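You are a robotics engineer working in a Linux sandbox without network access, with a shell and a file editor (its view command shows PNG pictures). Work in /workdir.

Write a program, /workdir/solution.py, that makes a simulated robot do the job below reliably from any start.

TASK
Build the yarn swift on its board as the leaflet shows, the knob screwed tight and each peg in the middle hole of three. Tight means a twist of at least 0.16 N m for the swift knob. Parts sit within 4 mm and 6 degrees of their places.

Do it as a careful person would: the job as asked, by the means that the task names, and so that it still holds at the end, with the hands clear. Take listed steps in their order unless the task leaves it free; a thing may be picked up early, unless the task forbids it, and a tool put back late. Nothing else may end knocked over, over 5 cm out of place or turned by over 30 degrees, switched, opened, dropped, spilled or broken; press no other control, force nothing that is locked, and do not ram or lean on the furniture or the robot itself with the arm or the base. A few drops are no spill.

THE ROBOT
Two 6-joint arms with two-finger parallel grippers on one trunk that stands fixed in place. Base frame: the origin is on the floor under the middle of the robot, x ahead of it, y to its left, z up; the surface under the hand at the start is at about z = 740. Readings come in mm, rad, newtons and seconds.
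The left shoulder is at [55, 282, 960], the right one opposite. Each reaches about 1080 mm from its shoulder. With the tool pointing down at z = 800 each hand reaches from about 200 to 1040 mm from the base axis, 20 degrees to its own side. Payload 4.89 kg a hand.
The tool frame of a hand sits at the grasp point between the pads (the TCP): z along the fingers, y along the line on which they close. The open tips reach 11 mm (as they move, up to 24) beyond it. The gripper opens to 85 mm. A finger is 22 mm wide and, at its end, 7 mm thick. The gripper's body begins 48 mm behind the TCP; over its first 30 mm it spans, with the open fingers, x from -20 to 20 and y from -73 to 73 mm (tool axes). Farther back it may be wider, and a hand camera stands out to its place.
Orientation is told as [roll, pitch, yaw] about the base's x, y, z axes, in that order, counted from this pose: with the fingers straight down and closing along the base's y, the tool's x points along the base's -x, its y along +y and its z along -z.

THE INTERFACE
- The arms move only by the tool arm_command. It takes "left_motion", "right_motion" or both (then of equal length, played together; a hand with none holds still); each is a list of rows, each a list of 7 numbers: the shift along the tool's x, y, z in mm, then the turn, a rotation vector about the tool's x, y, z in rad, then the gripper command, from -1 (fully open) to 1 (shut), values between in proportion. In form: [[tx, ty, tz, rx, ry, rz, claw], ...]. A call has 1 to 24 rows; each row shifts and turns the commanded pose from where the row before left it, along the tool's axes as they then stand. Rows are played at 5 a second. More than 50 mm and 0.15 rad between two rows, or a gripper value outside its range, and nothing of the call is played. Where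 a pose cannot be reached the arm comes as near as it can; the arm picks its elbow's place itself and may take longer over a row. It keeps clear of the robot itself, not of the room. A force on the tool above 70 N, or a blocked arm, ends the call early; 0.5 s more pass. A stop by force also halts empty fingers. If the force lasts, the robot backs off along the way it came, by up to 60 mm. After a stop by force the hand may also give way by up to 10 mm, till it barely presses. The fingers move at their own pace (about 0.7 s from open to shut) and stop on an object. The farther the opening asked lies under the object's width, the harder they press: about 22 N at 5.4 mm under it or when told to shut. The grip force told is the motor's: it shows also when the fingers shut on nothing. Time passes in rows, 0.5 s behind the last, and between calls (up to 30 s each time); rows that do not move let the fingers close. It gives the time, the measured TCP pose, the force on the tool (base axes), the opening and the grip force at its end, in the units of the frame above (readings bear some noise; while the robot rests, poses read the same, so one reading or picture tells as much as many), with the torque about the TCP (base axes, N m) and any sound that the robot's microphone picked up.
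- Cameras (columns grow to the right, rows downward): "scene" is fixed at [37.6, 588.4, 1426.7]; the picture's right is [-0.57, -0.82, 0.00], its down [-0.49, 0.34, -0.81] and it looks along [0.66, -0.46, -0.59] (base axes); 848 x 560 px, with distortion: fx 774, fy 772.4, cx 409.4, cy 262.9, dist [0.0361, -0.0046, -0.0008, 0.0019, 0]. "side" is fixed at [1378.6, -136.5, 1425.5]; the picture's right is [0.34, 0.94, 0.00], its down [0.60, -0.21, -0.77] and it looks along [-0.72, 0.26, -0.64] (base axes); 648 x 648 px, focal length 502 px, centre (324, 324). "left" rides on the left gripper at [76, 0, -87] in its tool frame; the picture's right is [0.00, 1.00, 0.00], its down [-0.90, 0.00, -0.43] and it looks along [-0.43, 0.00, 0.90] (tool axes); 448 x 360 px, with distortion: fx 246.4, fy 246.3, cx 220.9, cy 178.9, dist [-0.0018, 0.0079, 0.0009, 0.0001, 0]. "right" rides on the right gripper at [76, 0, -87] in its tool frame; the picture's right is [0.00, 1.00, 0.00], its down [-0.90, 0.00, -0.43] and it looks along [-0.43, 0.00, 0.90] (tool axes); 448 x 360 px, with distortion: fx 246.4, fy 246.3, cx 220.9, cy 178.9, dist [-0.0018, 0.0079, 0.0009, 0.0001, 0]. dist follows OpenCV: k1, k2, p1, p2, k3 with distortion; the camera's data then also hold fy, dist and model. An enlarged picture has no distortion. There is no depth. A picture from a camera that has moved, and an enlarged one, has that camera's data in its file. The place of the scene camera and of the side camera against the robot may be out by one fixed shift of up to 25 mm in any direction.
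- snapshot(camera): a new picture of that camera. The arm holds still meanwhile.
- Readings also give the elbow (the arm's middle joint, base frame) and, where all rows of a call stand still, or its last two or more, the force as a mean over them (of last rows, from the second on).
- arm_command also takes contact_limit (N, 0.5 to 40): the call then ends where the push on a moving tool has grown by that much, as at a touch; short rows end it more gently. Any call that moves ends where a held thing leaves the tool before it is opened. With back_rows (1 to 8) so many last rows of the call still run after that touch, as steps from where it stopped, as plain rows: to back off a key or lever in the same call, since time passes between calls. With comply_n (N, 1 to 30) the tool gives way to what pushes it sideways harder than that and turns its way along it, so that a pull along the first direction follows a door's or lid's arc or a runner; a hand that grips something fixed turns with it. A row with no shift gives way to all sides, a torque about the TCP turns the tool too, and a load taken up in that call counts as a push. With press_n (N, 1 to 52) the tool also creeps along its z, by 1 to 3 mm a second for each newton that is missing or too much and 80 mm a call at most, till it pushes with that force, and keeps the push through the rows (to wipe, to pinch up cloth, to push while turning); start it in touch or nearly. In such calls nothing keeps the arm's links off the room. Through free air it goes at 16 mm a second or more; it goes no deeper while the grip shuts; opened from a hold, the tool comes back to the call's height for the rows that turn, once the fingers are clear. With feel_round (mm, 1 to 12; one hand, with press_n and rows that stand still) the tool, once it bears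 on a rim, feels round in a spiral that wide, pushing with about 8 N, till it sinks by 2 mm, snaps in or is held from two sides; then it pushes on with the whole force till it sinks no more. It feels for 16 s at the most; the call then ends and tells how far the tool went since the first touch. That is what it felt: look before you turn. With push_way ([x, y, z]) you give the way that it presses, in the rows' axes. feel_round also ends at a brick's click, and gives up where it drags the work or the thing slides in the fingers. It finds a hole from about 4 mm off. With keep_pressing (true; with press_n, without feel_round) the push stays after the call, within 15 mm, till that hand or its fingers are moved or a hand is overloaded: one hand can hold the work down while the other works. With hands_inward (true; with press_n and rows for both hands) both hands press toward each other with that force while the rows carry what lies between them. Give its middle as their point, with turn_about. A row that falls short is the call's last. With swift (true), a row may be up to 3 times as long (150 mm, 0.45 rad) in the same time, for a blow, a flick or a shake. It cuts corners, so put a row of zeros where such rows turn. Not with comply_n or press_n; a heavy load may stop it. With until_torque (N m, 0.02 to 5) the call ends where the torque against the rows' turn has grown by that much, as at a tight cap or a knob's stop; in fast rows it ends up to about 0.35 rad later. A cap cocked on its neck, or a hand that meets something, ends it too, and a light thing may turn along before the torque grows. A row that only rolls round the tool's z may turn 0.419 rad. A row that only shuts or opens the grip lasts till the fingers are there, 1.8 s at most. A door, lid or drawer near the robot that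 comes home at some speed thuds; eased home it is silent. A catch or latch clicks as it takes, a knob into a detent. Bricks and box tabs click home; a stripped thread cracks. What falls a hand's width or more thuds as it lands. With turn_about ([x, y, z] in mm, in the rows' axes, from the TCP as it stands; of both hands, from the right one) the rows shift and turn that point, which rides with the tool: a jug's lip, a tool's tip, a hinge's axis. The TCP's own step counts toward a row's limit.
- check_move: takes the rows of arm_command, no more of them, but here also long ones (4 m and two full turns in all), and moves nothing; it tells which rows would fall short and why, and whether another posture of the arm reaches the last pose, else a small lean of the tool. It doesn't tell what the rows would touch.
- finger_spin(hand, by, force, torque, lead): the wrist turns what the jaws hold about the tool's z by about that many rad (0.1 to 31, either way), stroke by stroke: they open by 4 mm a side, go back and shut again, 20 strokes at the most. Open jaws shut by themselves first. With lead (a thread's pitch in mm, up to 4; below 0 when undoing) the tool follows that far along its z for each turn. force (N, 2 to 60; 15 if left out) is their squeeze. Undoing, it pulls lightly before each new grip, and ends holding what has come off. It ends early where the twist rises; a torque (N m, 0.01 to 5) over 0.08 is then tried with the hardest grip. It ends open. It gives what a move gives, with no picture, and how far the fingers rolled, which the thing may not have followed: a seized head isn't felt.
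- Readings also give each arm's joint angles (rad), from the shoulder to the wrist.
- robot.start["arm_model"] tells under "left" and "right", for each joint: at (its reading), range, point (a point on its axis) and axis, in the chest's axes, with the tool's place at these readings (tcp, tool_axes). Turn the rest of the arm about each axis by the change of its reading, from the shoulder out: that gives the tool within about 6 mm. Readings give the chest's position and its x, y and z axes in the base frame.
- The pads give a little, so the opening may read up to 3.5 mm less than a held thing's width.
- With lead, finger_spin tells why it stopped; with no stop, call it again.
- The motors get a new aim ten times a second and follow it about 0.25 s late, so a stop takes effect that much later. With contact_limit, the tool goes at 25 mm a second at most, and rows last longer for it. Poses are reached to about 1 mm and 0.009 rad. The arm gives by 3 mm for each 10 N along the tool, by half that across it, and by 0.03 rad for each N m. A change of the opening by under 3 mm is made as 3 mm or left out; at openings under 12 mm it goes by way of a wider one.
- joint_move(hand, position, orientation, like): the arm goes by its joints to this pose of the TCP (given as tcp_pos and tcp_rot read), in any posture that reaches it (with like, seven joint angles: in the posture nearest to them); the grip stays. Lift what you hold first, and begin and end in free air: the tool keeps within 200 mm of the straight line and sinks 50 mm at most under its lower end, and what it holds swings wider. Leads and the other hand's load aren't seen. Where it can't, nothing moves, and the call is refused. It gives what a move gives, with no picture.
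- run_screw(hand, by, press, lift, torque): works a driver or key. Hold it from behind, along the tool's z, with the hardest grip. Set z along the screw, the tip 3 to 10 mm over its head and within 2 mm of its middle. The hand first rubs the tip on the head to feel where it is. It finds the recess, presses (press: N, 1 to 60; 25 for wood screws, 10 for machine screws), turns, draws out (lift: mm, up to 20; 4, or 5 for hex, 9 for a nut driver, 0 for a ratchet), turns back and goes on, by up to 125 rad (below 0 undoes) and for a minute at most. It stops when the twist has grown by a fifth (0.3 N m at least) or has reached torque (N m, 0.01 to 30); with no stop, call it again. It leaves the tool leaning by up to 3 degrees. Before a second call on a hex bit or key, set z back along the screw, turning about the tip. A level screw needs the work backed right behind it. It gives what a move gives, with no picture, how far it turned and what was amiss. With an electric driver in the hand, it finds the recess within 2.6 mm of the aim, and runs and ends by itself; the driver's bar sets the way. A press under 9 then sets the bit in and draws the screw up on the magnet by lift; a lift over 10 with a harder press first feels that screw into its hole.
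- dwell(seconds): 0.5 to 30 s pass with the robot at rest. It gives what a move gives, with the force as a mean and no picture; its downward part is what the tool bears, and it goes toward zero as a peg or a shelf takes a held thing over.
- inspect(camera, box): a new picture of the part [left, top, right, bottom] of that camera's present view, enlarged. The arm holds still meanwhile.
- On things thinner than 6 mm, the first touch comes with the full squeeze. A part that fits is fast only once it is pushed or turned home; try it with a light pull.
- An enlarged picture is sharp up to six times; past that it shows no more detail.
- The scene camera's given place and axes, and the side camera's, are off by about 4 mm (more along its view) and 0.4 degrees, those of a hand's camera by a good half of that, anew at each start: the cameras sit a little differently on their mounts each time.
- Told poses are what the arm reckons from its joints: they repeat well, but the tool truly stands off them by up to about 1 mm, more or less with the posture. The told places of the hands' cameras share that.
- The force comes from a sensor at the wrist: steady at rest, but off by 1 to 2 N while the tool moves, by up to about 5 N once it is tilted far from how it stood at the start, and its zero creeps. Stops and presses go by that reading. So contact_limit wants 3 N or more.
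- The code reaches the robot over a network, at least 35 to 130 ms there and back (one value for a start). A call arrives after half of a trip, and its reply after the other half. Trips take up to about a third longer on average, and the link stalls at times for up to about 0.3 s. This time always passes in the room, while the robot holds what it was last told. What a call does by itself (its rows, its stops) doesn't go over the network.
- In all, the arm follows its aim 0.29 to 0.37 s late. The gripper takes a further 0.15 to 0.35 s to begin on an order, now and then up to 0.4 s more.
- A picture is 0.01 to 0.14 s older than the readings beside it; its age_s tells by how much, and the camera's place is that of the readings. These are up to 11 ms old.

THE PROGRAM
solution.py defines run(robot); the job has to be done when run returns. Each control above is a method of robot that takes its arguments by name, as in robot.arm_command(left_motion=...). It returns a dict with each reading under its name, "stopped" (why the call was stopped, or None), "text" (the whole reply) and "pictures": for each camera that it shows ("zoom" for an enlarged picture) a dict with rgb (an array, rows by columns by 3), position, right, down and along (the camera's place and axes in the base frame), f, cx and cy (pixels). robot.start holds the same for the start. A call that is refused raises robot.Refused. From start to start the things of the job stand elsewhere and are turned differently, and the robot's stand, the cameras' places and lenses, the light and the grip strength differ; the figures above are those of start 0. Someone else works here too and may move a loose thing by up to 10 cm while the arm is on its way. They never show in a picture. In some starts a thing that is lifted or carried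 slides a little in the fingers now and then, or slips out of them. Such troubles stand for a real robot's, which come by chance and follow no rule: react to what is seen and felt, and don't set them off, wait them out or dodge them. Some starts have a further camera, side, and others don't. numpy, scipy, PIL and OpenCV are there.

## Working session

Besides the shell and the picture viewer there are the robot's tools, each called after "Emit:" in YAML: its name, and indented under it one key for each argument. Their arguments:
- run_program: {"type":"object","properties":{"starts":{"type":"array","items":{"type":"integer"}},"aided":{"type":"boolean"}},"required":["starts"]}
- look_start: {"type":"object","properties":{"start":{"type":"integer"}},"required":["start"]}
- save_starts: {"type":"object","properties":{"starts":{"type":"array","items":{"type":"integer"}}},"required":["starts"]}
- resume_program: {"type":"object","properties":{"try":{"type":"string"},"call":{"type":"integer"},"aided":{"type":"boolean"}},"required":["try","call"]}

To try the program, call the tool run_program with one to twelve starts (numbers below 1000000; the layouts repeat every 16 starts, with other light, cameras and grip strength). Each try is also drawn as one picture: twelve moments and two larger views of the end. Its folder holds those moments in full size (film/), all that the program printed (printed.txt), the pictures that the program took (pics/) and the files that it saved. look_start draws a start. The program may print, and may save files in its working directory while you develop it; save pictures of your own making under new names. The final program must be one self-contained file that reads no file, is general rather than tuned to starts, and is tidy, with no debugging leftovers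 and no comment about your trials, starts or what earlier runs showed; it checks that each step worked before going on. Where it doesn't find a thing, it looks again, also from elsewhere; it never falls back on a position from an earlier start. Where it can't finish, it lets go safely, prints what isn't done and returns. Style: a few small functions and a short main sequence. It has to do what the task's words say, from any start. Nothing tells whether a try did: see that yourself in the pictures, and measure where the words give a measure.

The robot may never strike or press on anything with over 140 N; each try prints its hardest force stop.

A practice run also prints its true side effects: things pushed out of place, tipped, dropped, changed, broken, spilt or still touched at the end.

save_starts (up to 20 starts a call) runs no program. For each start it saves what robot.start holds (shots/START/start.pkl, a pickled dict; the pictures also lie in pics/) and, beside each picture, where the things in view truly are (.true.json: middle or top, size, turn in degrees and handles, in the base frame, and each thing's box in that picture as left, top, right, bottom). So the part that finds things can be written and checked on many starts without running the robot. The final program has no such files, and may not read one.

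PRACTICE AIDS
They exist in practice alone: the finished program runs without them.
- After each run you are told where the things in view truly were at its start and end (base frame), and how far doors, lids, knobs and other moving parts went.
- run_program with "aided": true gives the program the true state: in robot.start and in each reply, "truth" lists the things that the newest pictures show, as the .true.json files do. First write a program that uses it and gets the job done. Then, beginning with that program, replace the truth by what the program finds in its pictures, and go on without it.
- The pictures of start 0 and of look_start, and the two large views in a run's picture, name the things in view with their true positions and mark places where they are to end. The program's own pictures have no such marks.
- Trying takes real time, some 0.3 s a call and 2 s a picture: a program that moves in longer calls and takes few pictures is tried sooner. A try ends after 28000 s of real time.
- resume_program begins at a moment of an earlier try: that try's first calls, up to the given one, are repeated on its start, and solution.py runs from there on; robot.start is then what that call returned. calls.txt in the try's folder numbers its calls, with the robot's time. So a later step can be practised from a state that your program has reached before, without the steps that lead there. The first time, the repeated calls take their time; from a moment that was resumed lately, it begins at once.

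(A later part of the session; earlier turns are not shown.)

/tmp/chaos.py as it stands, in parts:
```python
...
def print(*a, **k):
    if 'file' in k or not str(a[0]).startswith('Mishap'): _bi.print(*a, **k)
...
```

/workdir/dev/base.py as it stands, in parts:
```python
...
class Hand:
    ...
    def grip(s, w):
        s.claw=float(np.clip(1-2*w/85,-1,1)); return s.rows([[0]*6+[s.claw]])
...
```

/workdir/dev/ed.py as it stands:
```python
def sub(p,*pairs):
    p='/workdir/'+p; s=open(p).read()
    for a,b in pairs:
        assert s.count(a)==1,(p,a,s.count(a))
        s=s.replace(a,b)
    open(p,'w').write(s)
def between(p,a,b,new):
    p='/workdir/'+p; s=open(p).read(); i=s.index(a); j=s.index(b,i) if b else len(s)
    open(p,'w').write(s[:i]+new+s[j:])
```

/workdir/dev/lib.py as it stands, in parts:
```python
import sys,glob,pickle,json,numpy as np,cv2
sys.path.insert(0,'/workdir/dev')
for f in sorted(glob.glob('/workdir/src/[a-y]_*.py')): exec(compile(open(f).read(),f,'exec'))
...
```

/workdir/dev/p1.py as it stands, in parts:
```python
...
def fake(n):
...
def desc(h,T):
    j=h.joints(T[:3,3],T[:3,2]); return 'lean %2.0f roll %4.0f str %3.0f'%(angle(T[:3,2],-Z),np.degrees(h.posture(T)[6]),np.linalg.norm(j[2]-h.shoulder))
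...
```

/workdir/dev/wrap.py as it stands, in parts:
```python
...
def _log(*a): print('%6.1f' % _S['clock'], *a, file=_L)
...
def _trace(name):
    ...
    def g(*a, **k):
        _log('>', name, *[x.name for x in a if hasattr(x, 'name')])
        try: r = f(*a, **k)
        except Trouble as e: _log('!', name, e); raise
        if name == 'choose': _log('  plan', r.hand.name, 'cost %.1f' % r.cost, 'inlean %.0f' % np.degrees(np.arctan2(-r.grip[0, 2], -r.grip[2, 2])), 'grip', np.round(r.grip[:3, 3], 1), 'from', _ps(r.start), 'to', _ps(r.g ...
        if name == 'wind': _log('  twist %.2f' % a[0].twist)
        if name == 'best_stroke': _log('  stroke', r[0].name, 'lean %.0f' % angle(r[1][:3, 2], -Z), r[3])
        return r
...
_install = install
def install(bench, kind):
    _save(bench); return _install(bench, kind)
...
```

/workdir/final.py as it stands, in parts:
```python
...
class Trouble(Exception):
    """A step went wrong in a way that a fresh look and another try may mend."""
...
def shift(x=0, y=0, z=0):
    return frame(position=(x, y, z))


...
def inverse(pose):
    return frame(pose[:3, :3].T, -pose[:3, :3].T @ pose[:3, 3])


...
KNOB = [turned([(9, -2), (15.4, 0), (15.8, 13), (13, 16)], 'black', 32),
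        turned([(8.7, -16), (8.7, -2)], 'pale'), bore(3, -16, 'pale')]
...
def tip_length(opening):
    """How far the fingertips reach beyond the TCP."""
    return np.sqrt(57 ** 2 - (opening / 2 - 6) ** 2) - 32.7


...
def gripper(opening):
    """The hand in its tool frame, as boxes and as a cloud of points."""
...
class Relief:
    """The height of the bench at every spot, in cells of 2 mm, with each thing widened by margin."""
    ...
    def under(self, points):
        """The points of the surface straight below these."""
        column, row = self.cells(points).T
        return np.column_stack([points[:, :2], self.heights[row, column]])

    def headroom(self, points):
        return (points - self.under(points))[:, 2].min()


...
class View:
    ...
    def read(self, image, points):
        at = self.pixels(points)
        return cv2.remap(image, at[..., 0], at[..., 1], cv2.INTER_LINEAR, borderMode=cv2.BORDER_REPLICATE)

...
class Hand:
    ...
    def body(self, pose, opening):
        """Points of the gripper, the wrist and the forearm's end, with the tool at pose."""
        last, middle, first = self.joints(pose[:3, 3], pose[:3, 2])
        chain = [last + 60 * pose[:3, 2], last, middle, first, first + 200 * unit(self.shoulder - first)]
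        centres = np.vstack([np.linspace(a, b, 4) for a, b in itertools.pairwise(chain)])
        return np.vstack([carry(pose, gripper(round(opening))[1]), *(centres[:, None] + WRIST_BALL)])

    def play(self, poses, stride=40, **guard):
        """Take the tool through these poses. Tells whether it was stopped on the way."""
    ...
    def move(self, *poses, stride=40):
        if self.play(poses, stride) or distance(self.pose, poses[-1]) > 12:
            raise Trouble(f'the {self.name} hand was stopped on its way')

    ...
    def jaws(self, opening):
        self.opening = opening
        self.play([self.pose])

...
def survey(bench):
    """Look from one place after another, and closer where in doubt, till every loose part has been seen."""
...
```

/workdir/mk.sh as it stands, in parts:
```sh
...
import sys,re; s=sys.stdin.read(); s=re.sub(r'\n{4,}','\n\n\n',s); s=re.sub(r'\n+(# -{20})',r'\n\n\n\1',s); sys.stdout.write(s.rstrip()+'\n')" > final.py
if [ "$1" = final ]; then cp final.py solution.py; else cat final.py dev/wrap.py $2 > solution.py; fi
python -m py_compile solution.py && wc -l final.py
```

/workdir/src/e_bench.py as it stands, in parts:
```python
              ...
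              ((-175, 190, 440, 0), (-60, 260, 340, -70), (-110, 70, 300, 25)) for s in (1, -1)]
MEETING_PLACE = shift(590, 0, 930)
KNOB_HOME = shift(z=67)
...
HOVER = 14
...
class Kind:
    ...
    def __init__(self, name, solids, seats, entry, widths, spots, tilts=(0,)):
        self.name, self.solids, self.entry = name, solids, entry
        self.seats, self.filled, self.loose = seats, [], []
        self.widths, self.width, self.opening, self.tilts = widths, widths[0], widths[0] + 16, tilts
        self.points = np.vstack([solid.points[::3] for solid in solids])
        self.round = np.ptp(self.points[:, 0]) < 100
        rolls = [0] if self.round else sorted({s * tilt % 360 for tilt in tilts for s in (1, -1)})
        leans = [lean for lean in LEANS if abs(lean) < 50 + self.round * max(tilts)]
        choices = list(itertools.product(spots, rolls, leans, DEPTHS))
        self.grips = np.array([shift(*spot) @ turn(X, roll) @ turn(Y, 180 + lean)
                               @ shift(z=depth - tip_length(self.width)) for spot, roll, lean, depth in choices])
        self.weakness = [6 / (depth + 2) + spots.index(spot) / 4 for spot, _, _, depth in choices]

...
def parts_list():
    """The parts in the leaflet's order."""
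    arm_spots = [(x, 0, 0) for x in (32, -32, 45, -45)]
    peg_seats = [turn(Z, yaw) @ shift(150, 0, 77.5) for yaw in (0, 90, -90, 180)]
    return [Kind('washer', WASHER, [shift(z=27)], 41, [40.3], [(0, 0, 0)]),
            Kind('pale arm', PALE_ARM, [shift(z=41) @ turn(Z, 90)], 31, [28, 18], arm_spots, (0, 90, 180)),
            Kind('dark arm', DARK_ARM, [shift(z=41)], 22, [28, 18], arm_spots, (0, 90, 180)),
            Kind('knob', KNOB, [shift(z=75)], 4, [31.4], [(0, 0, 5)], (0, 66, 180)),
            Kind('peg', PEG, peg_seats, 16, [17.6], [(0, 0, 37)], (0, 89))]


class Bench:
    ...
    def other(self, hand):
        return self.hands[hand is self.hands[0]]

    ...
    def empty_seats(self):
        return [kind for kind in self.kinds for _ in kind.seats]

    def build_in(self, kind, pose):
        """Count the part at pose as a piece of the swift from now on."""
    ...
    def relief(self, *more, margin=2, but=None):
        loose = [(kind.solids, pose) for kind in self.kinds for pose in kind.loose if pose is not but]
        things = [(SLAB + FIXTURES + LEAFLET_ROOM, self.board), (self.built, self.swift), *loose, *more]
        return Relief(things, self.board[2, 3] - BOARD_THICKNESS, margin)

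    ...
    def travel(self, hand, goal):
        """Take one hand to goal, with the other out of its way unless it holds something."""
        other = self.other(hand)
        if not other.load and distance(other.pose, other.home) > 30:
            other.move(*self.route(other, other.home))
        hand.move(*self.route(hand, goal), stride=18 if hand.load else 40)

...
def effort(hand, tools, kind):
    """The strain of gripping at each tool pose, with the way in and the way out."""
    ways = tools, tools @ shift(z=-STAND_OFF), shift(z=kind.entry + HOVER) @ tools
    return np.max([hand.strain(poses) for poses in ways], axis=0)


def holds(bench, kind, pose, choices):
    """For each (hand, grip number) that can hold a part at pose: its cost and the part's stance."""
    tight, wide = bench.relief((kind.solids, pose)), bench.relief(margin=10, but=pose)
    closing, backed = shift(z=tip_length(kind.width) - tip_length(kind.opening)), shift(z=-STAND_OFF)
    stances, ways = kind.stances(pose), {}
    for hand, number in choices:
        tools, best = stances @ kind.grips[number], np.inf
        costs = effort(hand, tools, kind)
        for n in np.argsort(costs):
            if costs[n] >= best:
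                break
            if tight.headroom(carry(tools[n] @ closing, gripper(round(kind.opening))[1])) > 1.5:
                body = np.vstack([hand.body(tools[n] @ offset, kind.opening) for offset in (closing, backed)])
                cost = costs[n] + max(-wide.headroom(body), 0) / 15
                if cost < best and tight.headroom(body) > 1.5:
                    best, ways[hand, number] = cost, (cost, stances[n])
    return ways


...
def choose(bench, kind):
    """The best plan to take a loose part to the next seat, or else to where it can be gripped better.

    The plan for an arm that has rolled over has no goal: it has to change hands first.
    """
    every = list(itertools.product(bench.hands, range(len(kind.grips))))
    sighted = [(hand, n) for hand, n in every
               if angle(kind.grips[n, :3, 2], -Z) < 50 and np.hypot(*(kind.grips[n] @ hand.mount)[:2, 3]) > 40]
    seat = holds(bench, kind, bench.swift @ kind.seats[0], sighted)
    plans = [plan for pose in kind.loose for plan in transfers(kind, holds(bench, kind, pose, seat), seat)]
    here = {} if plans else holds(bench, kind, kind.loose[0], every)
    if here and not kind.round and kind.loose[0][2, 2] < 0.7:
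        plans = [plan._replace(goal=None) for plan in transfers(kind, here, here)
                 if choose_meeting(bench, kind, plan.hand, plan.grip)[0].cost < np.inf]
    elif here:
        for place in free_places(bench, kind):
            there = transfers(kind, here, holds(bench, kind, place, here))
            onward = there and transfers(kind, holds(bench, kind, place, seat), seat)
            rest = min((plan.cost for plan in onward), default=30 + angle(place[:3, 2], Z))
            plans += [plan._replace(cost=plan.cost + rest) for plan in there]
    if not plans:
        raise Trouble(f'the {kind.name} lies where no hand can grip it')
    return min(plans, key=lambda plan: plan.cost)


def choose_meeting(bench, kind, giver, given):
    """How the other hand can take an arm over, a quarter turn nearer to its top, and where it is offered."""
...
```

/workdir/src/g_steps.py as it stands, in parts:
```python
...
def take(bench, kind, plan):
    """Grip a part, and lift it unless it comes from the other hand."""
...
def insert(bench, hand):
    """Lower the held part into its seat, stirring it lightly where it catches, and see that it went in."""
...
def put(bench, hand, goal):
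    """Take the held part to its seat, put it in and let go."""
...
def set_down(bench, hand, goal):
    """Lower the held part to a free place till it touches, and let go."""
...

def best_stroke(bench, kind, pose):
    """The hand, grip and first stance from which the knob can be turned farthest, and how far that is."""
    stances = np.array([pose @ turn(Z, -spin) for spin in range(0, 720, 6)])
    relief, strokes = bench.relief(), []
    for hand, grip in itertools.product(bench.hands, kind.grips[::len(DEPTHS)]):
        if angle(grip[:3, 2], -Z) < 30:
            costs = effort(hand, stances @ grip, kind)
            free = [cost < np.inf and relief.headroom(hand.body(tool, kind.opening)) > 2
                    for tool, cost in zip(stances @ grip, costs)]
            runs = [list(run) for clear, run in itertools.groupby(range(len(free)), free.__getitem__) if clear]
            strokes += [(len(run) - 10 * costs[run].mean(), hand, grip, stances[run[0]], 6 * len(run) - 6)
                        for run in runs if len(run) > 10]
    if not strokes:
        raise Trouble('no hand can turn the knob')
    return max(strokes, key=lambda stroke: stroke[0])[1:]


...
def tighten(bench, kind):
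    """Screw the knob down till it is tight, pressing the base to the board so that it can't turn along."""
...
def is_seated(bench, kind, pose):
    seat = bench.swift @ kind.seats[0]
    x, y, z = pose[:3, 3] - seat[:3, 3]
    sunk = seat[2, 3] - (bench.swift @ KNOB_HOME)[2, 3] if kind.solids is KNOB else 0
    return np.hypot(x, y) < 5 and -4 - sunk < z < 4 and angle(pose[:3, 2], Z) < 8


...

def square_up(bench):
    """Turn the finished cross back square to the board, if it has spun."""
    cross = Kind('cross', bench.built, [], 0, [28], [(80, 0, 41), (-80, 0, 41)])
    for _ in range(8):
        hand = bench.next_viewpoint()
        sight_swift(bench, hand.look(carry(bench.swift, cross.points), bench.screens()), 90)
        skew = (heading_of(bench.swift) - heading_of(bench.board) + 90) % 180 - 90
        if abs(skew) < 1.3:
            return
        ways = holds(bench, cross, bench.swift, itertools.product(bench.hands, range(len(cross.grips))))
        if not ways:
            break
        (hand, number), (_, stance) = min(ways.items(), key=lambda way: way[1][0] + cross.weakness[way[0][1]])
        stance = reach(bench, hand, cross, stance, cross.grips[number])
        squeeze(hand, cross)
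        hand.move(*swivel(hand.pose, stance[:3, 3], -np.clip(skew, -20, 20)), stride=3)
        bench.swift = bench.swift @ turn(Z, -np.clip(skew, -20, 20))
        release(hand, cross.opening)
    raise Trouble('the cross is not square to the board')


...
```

View /workdir/v/m.png

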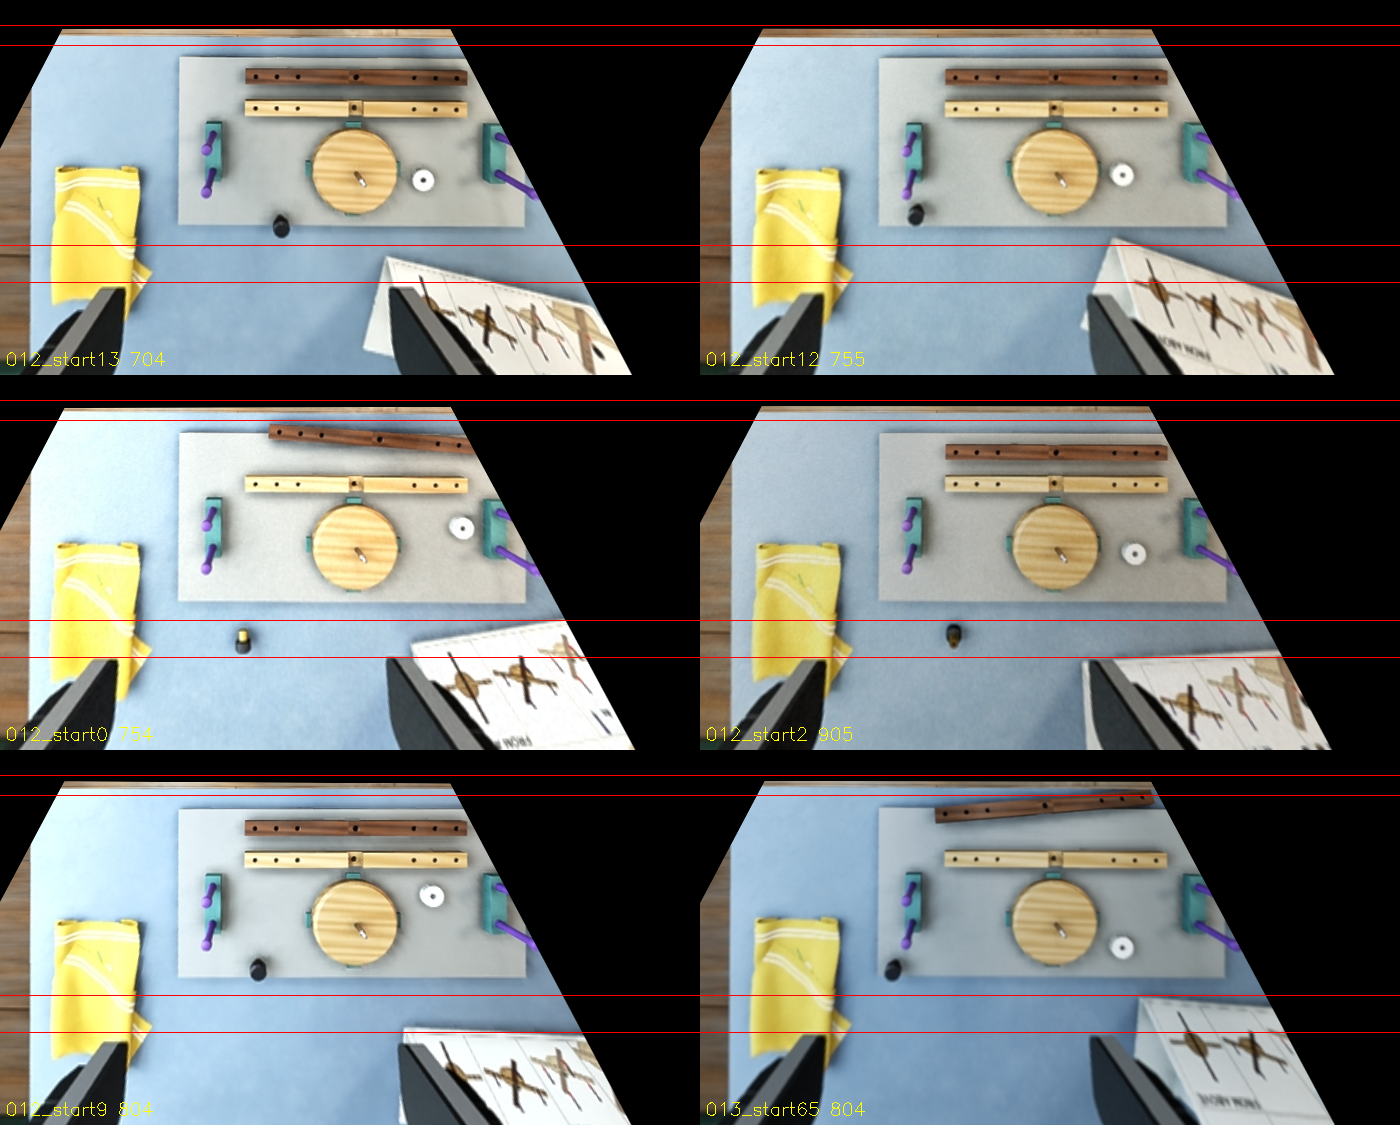

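```bash
cd /workdir && cat > /tmp/e.py <<'EOF'
import sys; sys.path.insert(0,'/workdir/dev')
from ed import *
sub('src/e_bench.py',("widths[0] + 16, tilts","widths[0] + 13, tilts"),
("        self.name, self.solids, self.entry = name, solids, entry\n","        self.name, self.solids, self.entry, self.spots = name, solids, entry, spots\n"),
("[17.6], [(0, 0, 37)], (0, 89))","[17.6, 13.2], [(0, 0, 37), (0, 0, 5)], (0, 89))"),
("""    if not plans:
        raise Trouble(f'the {kind.name} lies where no hand can grip it')
    return min(plans, key=lambda plan: plan.cost)
""","""    return min(plans, key=lambda plan: plan.cost, default=None)
"""),
("""    \"\"\"The best plan to take a loose part to the next seat, or else to where it can be gripped better.
""","""    \"\"\"The best plan, if any, to take a loose part to the next seat or to where it can be gripped better.
"""),
("MEETING_PLACE =","TABLE_EDGE = -255\nMEETING_PLACE ="))
s=open('/workdir/src/e_bench.py').read()
s+='''

def choose_slide(bench, kind, pose):
    """The shift that takes a part to the most open spot that it can be slid to."""
    tight, wide = (bench.relief(margin=margin, but=pose) for margin in (0, 18))
    points, slides = carry(pose, kind.points), []
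    core = points[np.linalg.norm(kind.points, axis=1) < 60]
    rolling = np.cross(pose[:3, 2], Z) * kind.round
    for way in (carry(turn(Z, heading), X) for heading in range(0, 360, 15)):
        for length in range(6, 61, 3):
            step = length * way
            middle = carry(inverse(bench.board), pose[:3, 3] + step)
            if (tight.headroom(points + step) < min(tight.headroom(points), 0) - 2
                    or middle[0] < TABLE_EDGE + 8 or abs(step @ rolling) > 12):
                break
            crowding = wide.under(core + step)[:, 2].mean() - tight.under(core + step)[:, 2].min()
            slides.append((crowding + length / 100 + np.linalg.norm(middle - (-130, 0, 0)) / 80, step))
    if not slides:
        raise Trouble(f'the {kind.name} is hemmed in')
    return min(slides, key=lambda slide: slide[0])[1]


def choose_touch(bench, kind, pose, step):
    """The hand and tool pose that set the shut fingertips on a part, with room to slide it by step."""
    others = bench.relief(but=pose)
    tops = Relief([(kind.solids, pose)], 0).under(carry(pose, kind.spots))
    tools = np.array([shift(*top) @ turn(Z, yaw) @ turn(Y, 180 + lean) @ shift(z=-tip_length(0))
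                      for top in tops for yaw in range(0, 360, 15) for lean in (0, 20, -20, 40, -40)])
    ways = [(cost, hand, tool) for hand in bench.hands
            for cost, tool in zip(effort(hand, tools, kind) + effort(hand, shift(*step) @ tools, kind), tools)]
    for cost, hand, tool in sorted(ways, key=lambda way: way[0]):
        if cost < np.inf and all(others.headroom(hand.body(end @ tool, 0)) > 0 for end in (shift(), shift(*step))):
            return hand, tool
    raise Trouble(f'the {kind.name} lies where no hand can get at it')
'''
open('/workdir/src/e_bench.py','w').write(s)
sub('src/g_steps.py',("def best_stroke(",'''def drag(bench, kind, pose):
    """Press the shut fingertips lightly on a part that can't be gripped, and slide it into the open."""
    step = choose_slide(bench, kind, pose)
    hand, tool = choose_touch(bench, kind, pose, step)
    hand.jaws(0)
    bench.travel(hand, shift(z=HOVER) @ tool)
    if hand.play([shift(z=-HOVER) @ tool], stride=2, contact_limit=4):
        hand.play([shift(*step) @ hand.pose], stride=3, press_n=5, push_way=(-hand.pose[2, :3]).tolist())
    hand.move(shift(z=2 * HOVER) @ hand.pose, stride=8)
    hand.jaws(kind.opening)


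def best_stroke('''))
between('src/g_steps.py','def install(','def square_up(','''def fetch(bench, kind, plan):
    """Take a part, passing it from hand to hand till it is held from its top. Gives the plan that then holds."""
    take(bench, kind, plan)
    while plan.goal is None:
        plan, offer = choose_meeting(bench, kind, plan.hand, plan.grip)
        bench.travel(bench.other(plan.hand), offer)
        take(bench, kind, plan)
    return plan


def install(bench, kind):
    """Get one part of this kind into the next empty seat, by way of the board if it lies awkwardly."""
    for _ in range(5):
        if not kind.loose:
            raise Trouble(f'no {kind.name} is seen')
        for pose in kind.loose:
            if is_seated(bench, kind, pose):
                return bench.build_in(kind, tighten(bench, kind) if kind.solids is KNOB else pose)
        plan = choose(bench, kind)
        if plan:
            plan = fetch(bench, kind, plan)
            if is_seated(bench, kind, plan.goal):
                put(bench, plan.hand, plan.goal)
                continue
            set_down(bench, plan.hand, plan.goal)
        else:
            drag(bench, kind, kind.loose[0])
        survey(bench)
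    raise Trouble(f'the {kind.name} is not in its place')


''')
sub('dev/wrap.py',("if name == 'choose': _log(","if name == 'choose_slide': _log('  slide', r)\n        if name == 'choose' and r: _log("),(" wind "," wind drag choose_slide "))
EOF
python /tmp/e.py; cd dev; export OMP_NUM_THREADS=1 OPENBLAS_NUM_THREADS=1; cat > p6.py <<'EOF'
from p1 import *
def upto(b,n):
    for k in b.empty_seats()[:n]: k.loose=[]; b.build_in(k,b.swift@k.seats[0])
def case(n,done,ki,rel):
    b=fake(n); upto(b,done); k=b.kinds[ki]; k.loose=[b.board@rel]; out=''
    for r in range(3):
        t=time.time(); p=choose(b,k)
        if p: out+=' %s cost %.1f grip %s %s -> %s (%.0fs)'%(p.hand.name,p.cost,np.rint(p.grip[:3,3]),desc(p.hand,p.start@p.grip),None if p.goal is None else np.rint(p.goal[:3,3]-b.board[:3,3]),time.time()-t); break
        try:
            s=choose_slide(b,k,k.loose[0]); h,tool=choose_touch(b,k,k.loose[0],s); out+=' slide %s %s (%.0fs)'%(np.rint(s),desc(h,tool),time.time()-t); k.loose=[shift(*s)@k.loose[0]]
        except Trouble as e: out+=' '+str(e); break
    print(n,k.name,np.rint(rel[:3,3]),out)
A=turn(Z,90)
if __name__=='__main__':
    case(12,1,1,shift(-150,10,9)@A); case(12,1,1,shift(-105,10,9)@A); case(12,2,2,shift(-230,10,-3)@A); case(12,1,1,shift(-180,10,27)@A)
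    case(12,1,1,shift(27,0,36)@A@turn(X,156)); case(12,1,1,shift(20,0,38)@A@turn(X,131))
    L=turn(Y,90)
    case(3,7,4,shift(149,148,-3)@L); case(3,7,4,shift(300,-60,-3)@L); case(3,7,4,shift(125,-100,-3)@A@L); case(3,7,4,shift(-63,63,8)@turn(Z,45)@L); case(3,7,4,shift(0,-150,8)@L);case(3,7,4,shift(-20,-150,8)@A@L)
    case(3,7,4,shift(-24,-352,4)@turn(Z,-90)@turn(Y,101)); case(3,0,0,shift(136,-50,-7))
EOF
python p6.py
```

```text
12 pale arm [-150.   10.    9.]  slide [17. -5.  0.] lean  0 roll    5 str 536 (1s) right cost 7.4 grip [32.  0. 23.] lean  0 roll  -64 str 591 -> [ 0.  0. 41.] (1s)
12 pale arm [-105.   10.    9.]  left cost 8.1 grip [-48.   0.  17.] lean 10 roll   70 str 581 -> [ 0.  0. 41.] (1s)
12 dark arm [-230.   10.   -3.]  slide [60.  0.  0.] lean  0 roll    8 str 468 (1s) slide [35. -9.  0.] lean  0 roll    6 str 518 (1s) slide [6. 0. 0.] lean  0 roll    4 str 543 (1s)
12 pale arm [-180.   10.   27.]  right cost 5.4 grip [32.  0. 18.] lean  0 roll  -62 str 558 -> [ 0.  0. 41.] (1s)
12 pale arm [27.  0. 36.]  slide [15.  0.  0.] lean  0 roll    0 str 693 (1s) slide [-4. -4.  0.] lean  0 roll   -0 str 707 (1s) slide [4. 4. 0.] lean  0 roll   -0 str 701 (1s)
12 pale arm [20.  0. 38.]  slide [24.  0.  0.] lean  0 roll    0 str 688 (1s) slide [-4. -4.  0.] lean  0 roll   -0 str 709 (1s) slide [4. 4. 0.] lean  0 roll   -0 str 704 (1s)
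3 peg [149. 148.  -3.]  the peg lies where no hand can get at it
3 peg [300. -60.  -3.]  the peg lies where no hand can get at it
3 peg [ 125. -100.   -3.]  slide [12.  0.  0.] lean 20 roll   -3 str 721 (0s) slide [6. 6. 0.] lean 20 roll   -3 str 732 (0s) left cost 16.6 grip [-18.   0.  37.] lean  0 roll -105 str 807 -> [-140.  150.    8.] (2s)
3 peg [-63.  63.   8.]  slide [-8.  8.  0.] lean  0 roll  -37 str 586 (0s) slide [-8.  8.  0.] lean  0 roll    6 str 561 (0s) left cost 15.9 grip [19.  0. 28.] lean 25 roll  123 str 518 -> [-140.  150.    8.] (2s)
3 peg [   0. -150.    8.]  the peg lies where no hand can get at it
3 peg [ -20. -150.    8.]  the peg lies where no hand can get at it
3 peg [ -24. -352.    4.]  right cost 8.1 grip [-13.   0.  18.] lean 56 roll   64 str 566 -> [-150.    0.   78.] (0s)
3 washer [136. -50.  -7.]  left cost 7.1 grip [-0.  0. 20.] lean  0 roll  -11 str 797 -> [ 0.  0. 27.] (1s)
```

```bash
cd /workdir && cat > /tmp/e.py <<'EOF'
import sys; sys.path.insert(0,'/workdir/dev')
from ed import *
sub('src/e_bench.py',("[17.6, 13.2], [(0, 0, 37), (0, 0, 5)], (0, 89))","[17.6], [(0, 0, 37)], (0, 89))"),
("""    tight, wide = bench.relief((kind.solids, pose)), bench.relief(margin=10, but=pose)
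""","""    tight, wide = (bench.relief(margin=margin, but=pose) for margin in (2, 10))
    itself, cloud = Relief([(kind.solids, pose)], 0), gripper(round(kind.opening))[1]
"""),
("""            if tight.headroom(carry(tools[n] @ closing, gripper(round(kind.opening))[1])) > 1.5:
""","""            around = carry(tools[n] @ closing, cloud)
            if min(tight.headroom(around), itself.headroom(around[cloud[:, 2] < -45])) > 1.5:
"""),
("""    tight, wide = (bench.relief(margin=margin, but=pose) for margin in (0, 18))
    points, slides = carry(pose, kind.points), []
""","""    def overlap(step):
        return np.maximum((tight.under(points + step) - points)[:, 2] - 3, 0).mean()

    tight, wide = (bench.relief(margin=margin, but=pose) for margin in (0, 18))
    points, slides = carry(pose, kind.points), []
"""),
("""            if (tight.headroom(points + step) < min(tight.headroom(points), 0) - 2
                    or middle[0] < TABLE_EDGE + 8 or abs(step @ rolling) > 12):
""","""            if overlap(step) > overlap(0) + 0.05 or middle[0] < TABLE_EDGE + 8 or abs(step @ rolling) > 12:
"""),
("    tops = Relief([(kind.solids, pose)], 0).under(carry(pose, kind.spots))\n","    spots = np.vstack([np.multiply(kind.spots[:2], share) for share in (1, 0.3, -0.6)])\n    tops = Relief([(kind.solids, pose)], 0).under(carry(pose, spots))\n"))
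EOF
python /tmp/e.py; cd dev; export OMP_NUM_THREADS=1 OPENBLAS_NUM_THREADS=1; python p6.py; python p1.py 2 11 0 | cut -c1-150
```

```text
12 pale arm [-150.   10.    9.]  slide [17. -5.  0.] lean  0 roll    6 str 544 (2s) right cost 7.4 grip [32.  0. 23.] lean  0 roll  -64 str 591 -> [ 0.  0. 41.] (1s)
12 pale arm [-105.   10.    9.]  left cost 8.1 grip [-48.   0.  17.] lean 10 roll   70 str 581 -> [ 0.  0. 41.] (1s)
12 dark arm [-230.   10.   -3.]  slide [-13.  -8.   0.] lean  0 roll   -6 str 476 (2s) slide [-3. -5.  0.] lean  0 roll   -6 str 461 (2s) slide [0. 6. 0.] lean  0 roll   -6 str 455 (2s)
12 pale arm [-180.   10.   27.]  right cost 5.4 grip [32.  0. 18.] lean  0 roll  -62 str 558 -> [ 0.  0. 41.] (1s)
12 pale arm [27.  0. 36.]  right cost 11.3 grip [ 45.  -0. -23.] lean 24 roll  -68 str 643 -> None (1s)
12 pale arm [20.  0. 38.]  slide [24.  0.  0.] lean  0 roll    1 str 693 (1s) slide [-4. -4.  0.] lean  0 roll    1 str 715 (1s) slide [4. 4. 0.] lean  0 roll    1 str 709 (1s)
3 peg [149. 148.  -3.]  the peg lies where no hand can get at it
3 peg [300. -60.  -3.]  the peg lies where no hand can get at it
3 peg [ 125. -100.   -3.]  slide [12.  0.  0.] lean 20 roll   -3 str 718 (0s) slide [6. 6. 0.] lean 20 roll  -13 str 731 (1s) left cost 16.6 grip [-18.   0.  37.] lean  0 roll -105 str 807 -> [-140.  150.    8.] (1s)
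3 peg [-63.  63.   8.]  slide [-8.  8.  0.] lean  0 roll  -37 str 586 (0s) slide [-8.  8.  0.] lean  0 roll    4 str 550 (0s) left cost 15.9 grip [19.  0. 28.] lean 25 roll  123 str 518 -> [-140.  150.    8.] (1s)
3 peg [   0. -150.    8.]  the peg lies where no hand can get at it
3 peg [ -20. -150.    8.]  the peg lies where no hand can get at it
3 peg [ -24. -352.    4.]  right cost 12.3 grip [-19.   0.  46.] lean 36 roll   75 str 559 -> [-140. -150.   44.] (4s)
3 washer [136. -50.  -7.]  left cost 7.1 grip [-0.  0. 20.] lean  0 roll  -11 str 797 -> [ 0.  0. 27.] (2s)
L 2 [905.  60. 752.]
  washer   l cost   7.6 inlean   -5 depth  1 x  -2 | lean  5 roll    3 str 754 | lean  5 roll    5 str 789 | 21 10 top 869 0.6s 
  pale arm l cost   7.6 inlean  -10 depth  6 x -35 | lean 10 roll   78 str 669 | lean 10 roll   80 str 786 | 16 9 top 859 0.6s 
  dark arm l cost   6.5 inlean   -0 depth  6 x -45 | lean  0 roll   75 str 626 | lean  0 roll  -15 str 773 | 10 18 top 871 0.5s 
  knob     r cost  20.7 inlean -135 depth  3 x -14 | lean 45 roll  155 str 812 | lean 35 roll  -85 str 617 | 37 42 top 879 1.0s VIA [-140.   -150.    
  knob     r cost   7.6 inlean  -45 depth 13 x  -7 | lean 21 roll  -67 str 716 | lean 45 roll   -6 str 711 | 13 19 top 873 0.2s 
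  peg      l cost   8.0 inlean  -45 depth 13 x  -8 | lean 45 roll   10 str 514 | lean 45 roll    6 str 798 | 16 16 top 908 0.1s 
  peg      l cost   5.6 inlean   -0 depth 13 x  -0 | lean  0 roll   -1 str 750 | lean  0 roll    1 str 777 | 16 9 top 912 0.3s 
  peg      r cost   5.7 inlean   -5 depth 13 x  -1 | lean  5 roll   -2 str 680 | lean  5 roll   -5 str 790 | 14 9 top 912 0.3s 
  peg      r cost   5.5 inlean   -0 depth 13 x  -0 | lean  0 roll    1 str 771 | lean  0 roll    2 str 751 | 8 14 top 912 0.2s 
L 11 [755. 110. 752.]
  washer   l cost   5.3 inlean   -0 depth  3 x  -0 | lean  0 roll   -0 str 557 | lean  0 roll   -2 str 654 | 17 10 top 868 1.7s 
  pale arm l cost   5.8 inlean   -0 depth  6 x  32 | lean  0 roll   71 str 559 | lean  0 roll   74 str 670 | 16 9 top 860 1.0s 
  dark arm l cost   5.4 inlean   -0 depth  6 x -45 | lean  0 roll   76 str 468 | lean  0 roll  -15 str 615 | 10 18 top 871 0.8s 
  knob     l cost  15.9 inlean  150 depth  6 x   9 | lean 30 roll    5 str 778 | lean 50 roll   22 str 673 | 14 25 top 880 5.0s VIA [-140.    150.    
  knob     l cost   6.3 inlean  -35 depth 13 x  -6 | lean 31 roll -131 str 351 | lean 35 roll    6 str 520 | 28 26 top 872 0.2s 
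  peg      l cost   5.1 inlean   -5 depth 13 x  -1 | lean  5 roll    1 str 504 | lean  5 roll    5 str 783 | 13 15 top 912 0.5s 
  peg      l cost   4.5 inlean   -0 depth 13 x  -0 | lean  0 roll   -0 str 597 | lean  0 roll   -0 str 622 | 13 9 top 912 0.4s 
  peg      r cost   4.7 inlean   -0 depth 13 x  -0 | lean  0 roll   -1 str 578 | lean  0 roll    1 str 699 | 16 9 top 912 0.4s 
  peg      r cost   4.8 inlean   -0 depth 13 x  -0 | lean  0 roll   -2 str 643 | lean  0 roll   -2 str 668 | 8 14 top 912 0.3s 
L 0 [755.  10. 752.]
  washer   l cost   5.7 inlean   -0 depth  3 x  -0 | lean  0 roll   62 str 580 | lean  0 roll   -1 str 700 | 19 16 top 868 2.4s 
  pale arm l cost   6.0 inlean   -0 depth  6 x  32 | lean  0 roll   63 str 616 | lean  0 roll   67 str 719 | 15 9 top 860 1.3s 
  dark arm l cost   5.6 inlean   -0 depth  6 x -45 | lean  0 roll   74 str 476 | lean  0 roll  -22 str 663 | 11 19 top 871 1.2s 
  knob     r cost  12.4 inlean  -90 depth 13 x -10 | lean 24 roll   -5 str 710 | lean 24 roll   16 str 427 | 22 17 top 861 4.0s VIA [-140.   -150.    
  knob     r cost   6.5 inlean  -45 depth 13 x  -7 | lean 21 roll   12 str 606 | lean 45 roll   -9 str 553 | 11 17 top 872 0.2s 
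  peg      l cost   5.6 inlean  -15 depth 13 x  -3 | lean 15 roll    4 str 473 | lean 15 roll    2 str 777 | 13 15 top 911 0.5s 
  peg      l cost   4.7 inlean   -0 depth 13 x  -0 | lean  0 roll   -0 str 610 | lean  0 roll   -0 str 650 | 13 9 top 912 0.5s 
  peg      r cost   4.5 inlean   -0 depth 13 x  -0 | lean  0 roll   -2 str 546 | lean  0 roll    2 str 657 | 14 9 top 912 0.4s 
  peg      r cost   4.5 inlean   -0 depth 13 x  -0 | lean  0 roll   -2 str 614 | lean  0 roll   -1 str 603 | 8 14 top 912 0.3s 
```

```bash
cd /workdir && ls && wc -l src/*.py && cat src/a_head.py src/b_shapes.py
```

```text
__pycache__
chaos.sh
dev
final.py
mk.sh
mont.py
pics
runs
shots
solution.py
src
start0
summ.py
v
   71 src/a_head.py
  143 src/b_shapes.py
  159 src/c_vision.py
  133 src/d_hand.py
  267 src/e_bench.py
  185 src/f_find.py
  309 src/g_steps.py
 1267 total
"""Build the yarn swift: washer, pale arm, dark arm, knob, four pegs.

Each part is found by fitting its shape to the hand cameras' pictures, looked at again before
it is gripped and while it is held, and checked once it is in place.
Lengths are in mm, angles in degrees; a pose is a 4 x 4 matrix in the base frame.
"""
import collections
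import contextlib
import functools
import itertools

import cv2
import numpy as np
from scipy.spatial import ConvexHull
from scipy.spatial.transform import Rotation

X, Y, Z = np.eye(3)


class Trouble(Exception):
    """A step went wrong in a way that a fresh look and another try may mend."""


# ---------------------------------------------------------------- poses

def unit(v):
    return v / np.maximum(np.linalg.norm(v, axis=-1, keepdims=True), 1e-9)


def frame(rotation=np.eye(3), position=(0, 0, 0)):
    pose = np.eye(4)
    pose[:3, :3], pose[:3, 3] = rotation, position
    return pose


def shift(x=0, y=0, z=0):
    return frame(position=(x, y, z))


def turn(axis, degrees):
    return frame(Rotation.from_rotvec(np.radians(degrees) * np.asarray(axis)).as_matrix())


def inverse(pose):
    return frame(pose[:3, :3].T, -pose[:3, :3].T @ pose[:3, 3])


def carry(pose, points):
    return (np.reshape(points, (-1, 3)) @ pose[:3, :3].T + pose[:3, 3]).reshape(np.shape(points))


def angle(a, b):
    return np.degrees(np.arccos(np.clip(unit(a) @ unit(b), -1, 1)))


def distance(a, b):
    return np.linalg.norm(a[:3, 3] - b[:3, 3])


def heading_of(pose):
    return np.degrees(np.arctan2(pose[1, 0], pose[0, 0]))


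def swing(a, b):
    """The least turn that takes direction a to direction b."""
    return turn(unit(np.cross(a, b) + 1e-7 * X), angle(a, b))


def spin_of(pose):
    return Rotation.from_matrix(pose[:3, :3]).as_rotvec()


# ---------------------------------------------------------------- shapes

class Solid:
    """A convex piece of one tint, or a hole's mouth: its faces, and points along its edges."""

    def __init__(self, corners, tint, hollow=False):
        self.corners, self.tint, self.hollow = np.array(corners, float), tint, hollow
        self.middle = self.corners.mean(0)
        self.radius = np.linalg.norm(self.corners - self.middle, axis=1).max()
        hull = ConvexHull(self.corners)
        self.faces = np.unique(hull.equations.round(3), axis=0)
        edges = []
        for i, k in itertools.product(range(len(hull.simplices)), range(3)):
            j = hull.neighbors[i, k]
            one, other = hull.equations[[i, j], :3]
            if j > i and one @ other < 0.99999:
                a, b = self.corners[np.delete(hull.simplices[i], k)]
                count = round(np.linalg.norm(b - a) / 1.5 + 0.2)
                edges += [(a + (b - a) * (n + 0.5) / count, unit(b - a), one, other) for n in range(count)]
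        self.points, self.tangents, *self.sides = np.array(edges).transpose(1, 0, 2)

    def outline(self, eye):
        """Points of the silhouette seen from eye, and the way off the material at each."""
        rays = self.points - eye
        one, other = ((rays * side).sum(1) < 0 for side in self.sides)
        on = one != other
        out = unit(np.cross(self.tangents[on], rays[on]))
        out *= np.sign((out * (self.points[on] - self.middle)).sum(1, keepdims=True))
        return self.points[on], -out if self.hollow else out

    def touches(self, points):
        return (points @ self.faces[:, :3].T + self.faces[:, 3]).max(1) < (-np.inf if self.hollow else 0.1)

    def hides(self, eye, points, margin=0.0):
        """Which points lie behind this piece, grown by margin, as seen from eye."""
        rays, centre = unit(points - eye), self.middle - eye
        near = (centre @ centre - (rays @ centre) ** 2 < self.radius ** 2) & (not self.hollow)
        rate = rays[near] @ self.faces[:, :3].T
        depth = (margin - self.faces @ [*eye, 1]) / np.where(abs(rate) < 1e-9, 1e-9, rate)
        enter = np.where(rate < 0, depth, 0).max(1)
        leave = np.where(rate >= 0, depth, np.inf).min(1)
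        near[near] = (enter < leave) & (enter < np.linalg.norm(points[near] - eye, axis=1) - 1)
        return near


def block(xs, ys, zs, tint=None):
    return Solid(list(itertools.product(xs, ys, zs)), tint)


def turned(profile, tint=None, sides=24, x=0, hollow=False):
    """A round piece about z, from (radius, height) pairs."""
    around = np.arange(sides) * 2 * np.pi / sides
    return Solid([(x + r * np.cos(a), r * np.sin(a), z) for r, z in profile for a in around], tint, hollow)


def bore(radius, z, tint, x=0):
    return turned([(radius, z - 0.02), (radius, z + 0.02)], tint, 20, x, hollow=True)


ARM_END = 210 * X


def swift_arm(tint, notch_up):
    middle = (-9, 0) if notch_up else (0, 9)
    bars = [block((14.2 * s, 210 * s), (-14, 14), (-9, 9), tint) for s in (1, -1)]
    holes = [bore(4.3, 8, tint, s * x) for x in (110, 150, 190) for s in (1, -1)]
    return [*bars, block((-14.2, 14.2), (-14, 14), middle, tint), bore(5.4, middle[1] - 1, tint), *holes]


def pad(side):
    corner = [(7 + 4 * np.cos(a), 7 + 4 * np.sin(a)) for a in np.linspace(0, np.pi / 2, 4)]
    rim = [(s * x, z) for x, z in [*corner, (11, -26.5)] for s in (1, -1)]
    return Solid([(x, side * y, z) for x, z in rim for y in (42.6, 44.1)], 'black')


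# The loose parts, about their middles, standing as they do in the finished swift.
WASHER = [turned([(20, -5), (20, 5)], 'white', 48), bore(5.3, 4, 'white')]
PALE_ARM = swift_arm('pale', notch_up=True)
DARK_ARM = swift_arm('dark', notch_up=False)
KNOB = [turned([(9, -2), (15.4, 0), (15.8, 13), (13, 16)], 'black', 32),
        turned([(8.7, -16), (8.7, -2)], 'pale'), bore(3, -16, 'pale')]
PEG = [turned([(6.4, 30), (9, 34.7), (9, 39.2), (7.8, 41.5), (4, 43.5)], 'purple'),
       turned([(6.75, -25), (6.3, 32)], 'purple'),
       turned([(8, -27.5), (8, -21), (6.7, -19)], 'purple'),
       turned([(3, -43.7), (4, -42.7), (4, -26)], 'pale', 16)]

# The base and its board, about the foot of the spindle's axis, x away from the robot.
BASE = [turned([(79.85, 0), (79.85, 15.4), (74, 22)], 'pale', 96),
        turned([(5, 22), (5, 50)]), turned([(3, 50), (3, 63)])]
FIXTURES = [piece for s in (1, -1) for piece in (block((-89, 19), (256 * s, 284 * s), (0, 18), 'teal'),
                                                 block((82 * s, 90 * s), (-13, 13), (0, 8), 'teal'),
                                                 block((-13, 13), (82 * s, 90 * s), (0, 8), 'teal'))]
BOARD_THICKNESS = 12
SLAB = [block((-215, 115), (-340, 340), (-BOARD_THICKNESS, 0))]
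LEAFLET_ROOM = [block((x, 500), (y, 600), (0, z)) for x, y, z in ((160, 50, 60), (185, 50, 140), (235, -10, 270))]

PADS = [pad(1), pad(-1)]


def tip_length(opening):
    """How far the fingertips reach beyond the TCP."""
    return np.sqrt(57 ** 2 - (opening / 2 - 6) ** 2) - 32.7


@functools.lru_cache
def gripper(opening):
    """The hand in its tool frame, as boxes and as a cloud of points."""
    half, tip = opening / 2, tip_length(opening)
    boxes = [((-21, 21), (-74, 74), (-78, -47)), ((-42, 42), (-66, 66), (-170, -78)),
             ((42, 100), (-26, 26), (-125, -74))]
    for s in (1, -1):
        boxes += [((-7, 7), (s * half, s * (half + 7.5)), (tip - 3, tip)),
                  ((-11, 11), (s * half, s * (half + 7.5)), (tip - 38, tip - 2)),
                  ((-11, 11), (s * (half + 7), s * (half + 14)), (tip - 38, tip - 13)),
                  ((-20, 20), (s * (half + 1), s * (half + 30)), (-48, tip - 36))]
    cloud = [point for box in boxes
             for point in itertools.product(*(np.linspace(a, b, int(abs(b - a) / 9) + 2) for a, b in box))]
    return [block(*box) for box in boxes[:1] + boxes[3:]], np.array(cloud)


class Relief:
    """The height of the bench at every spot, in cells of 2 mm, with each thing widened by margin."""

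    def __init__(self, things, table, margin=2):
        heights = np.full((900, 700), table, np.float32)
        pieces = [carry(pose, solid.corners) for solids, pose in things for solid in solids if not solid.hollow]
        for corners in sorted(pieces, key=lambda corners: corners[:, 2].max()):
            cv2.fillConvexPoly(heights, cv2.convexHull(self.cells(corners)), float(corners[:, 2].max()))
        self.heights = cv2.dilate(heights, np.ones((margin + 1, margin + 1)))

    @staticmethod
    def cells(points):
        return np.clip(np.rint(points[:, :2] / 2) + (0, 450), 0, (699, 899)).astype(np.int32)

    def under(self, points):
        """The points of the surface straight below these."""
        column, row = self.cells(points).T
        return np.column_stack([points[:, :2], self.heights[row, column]])

    def headroom(self, points):
        return (points - self.under(points))[:, 2].min()
```

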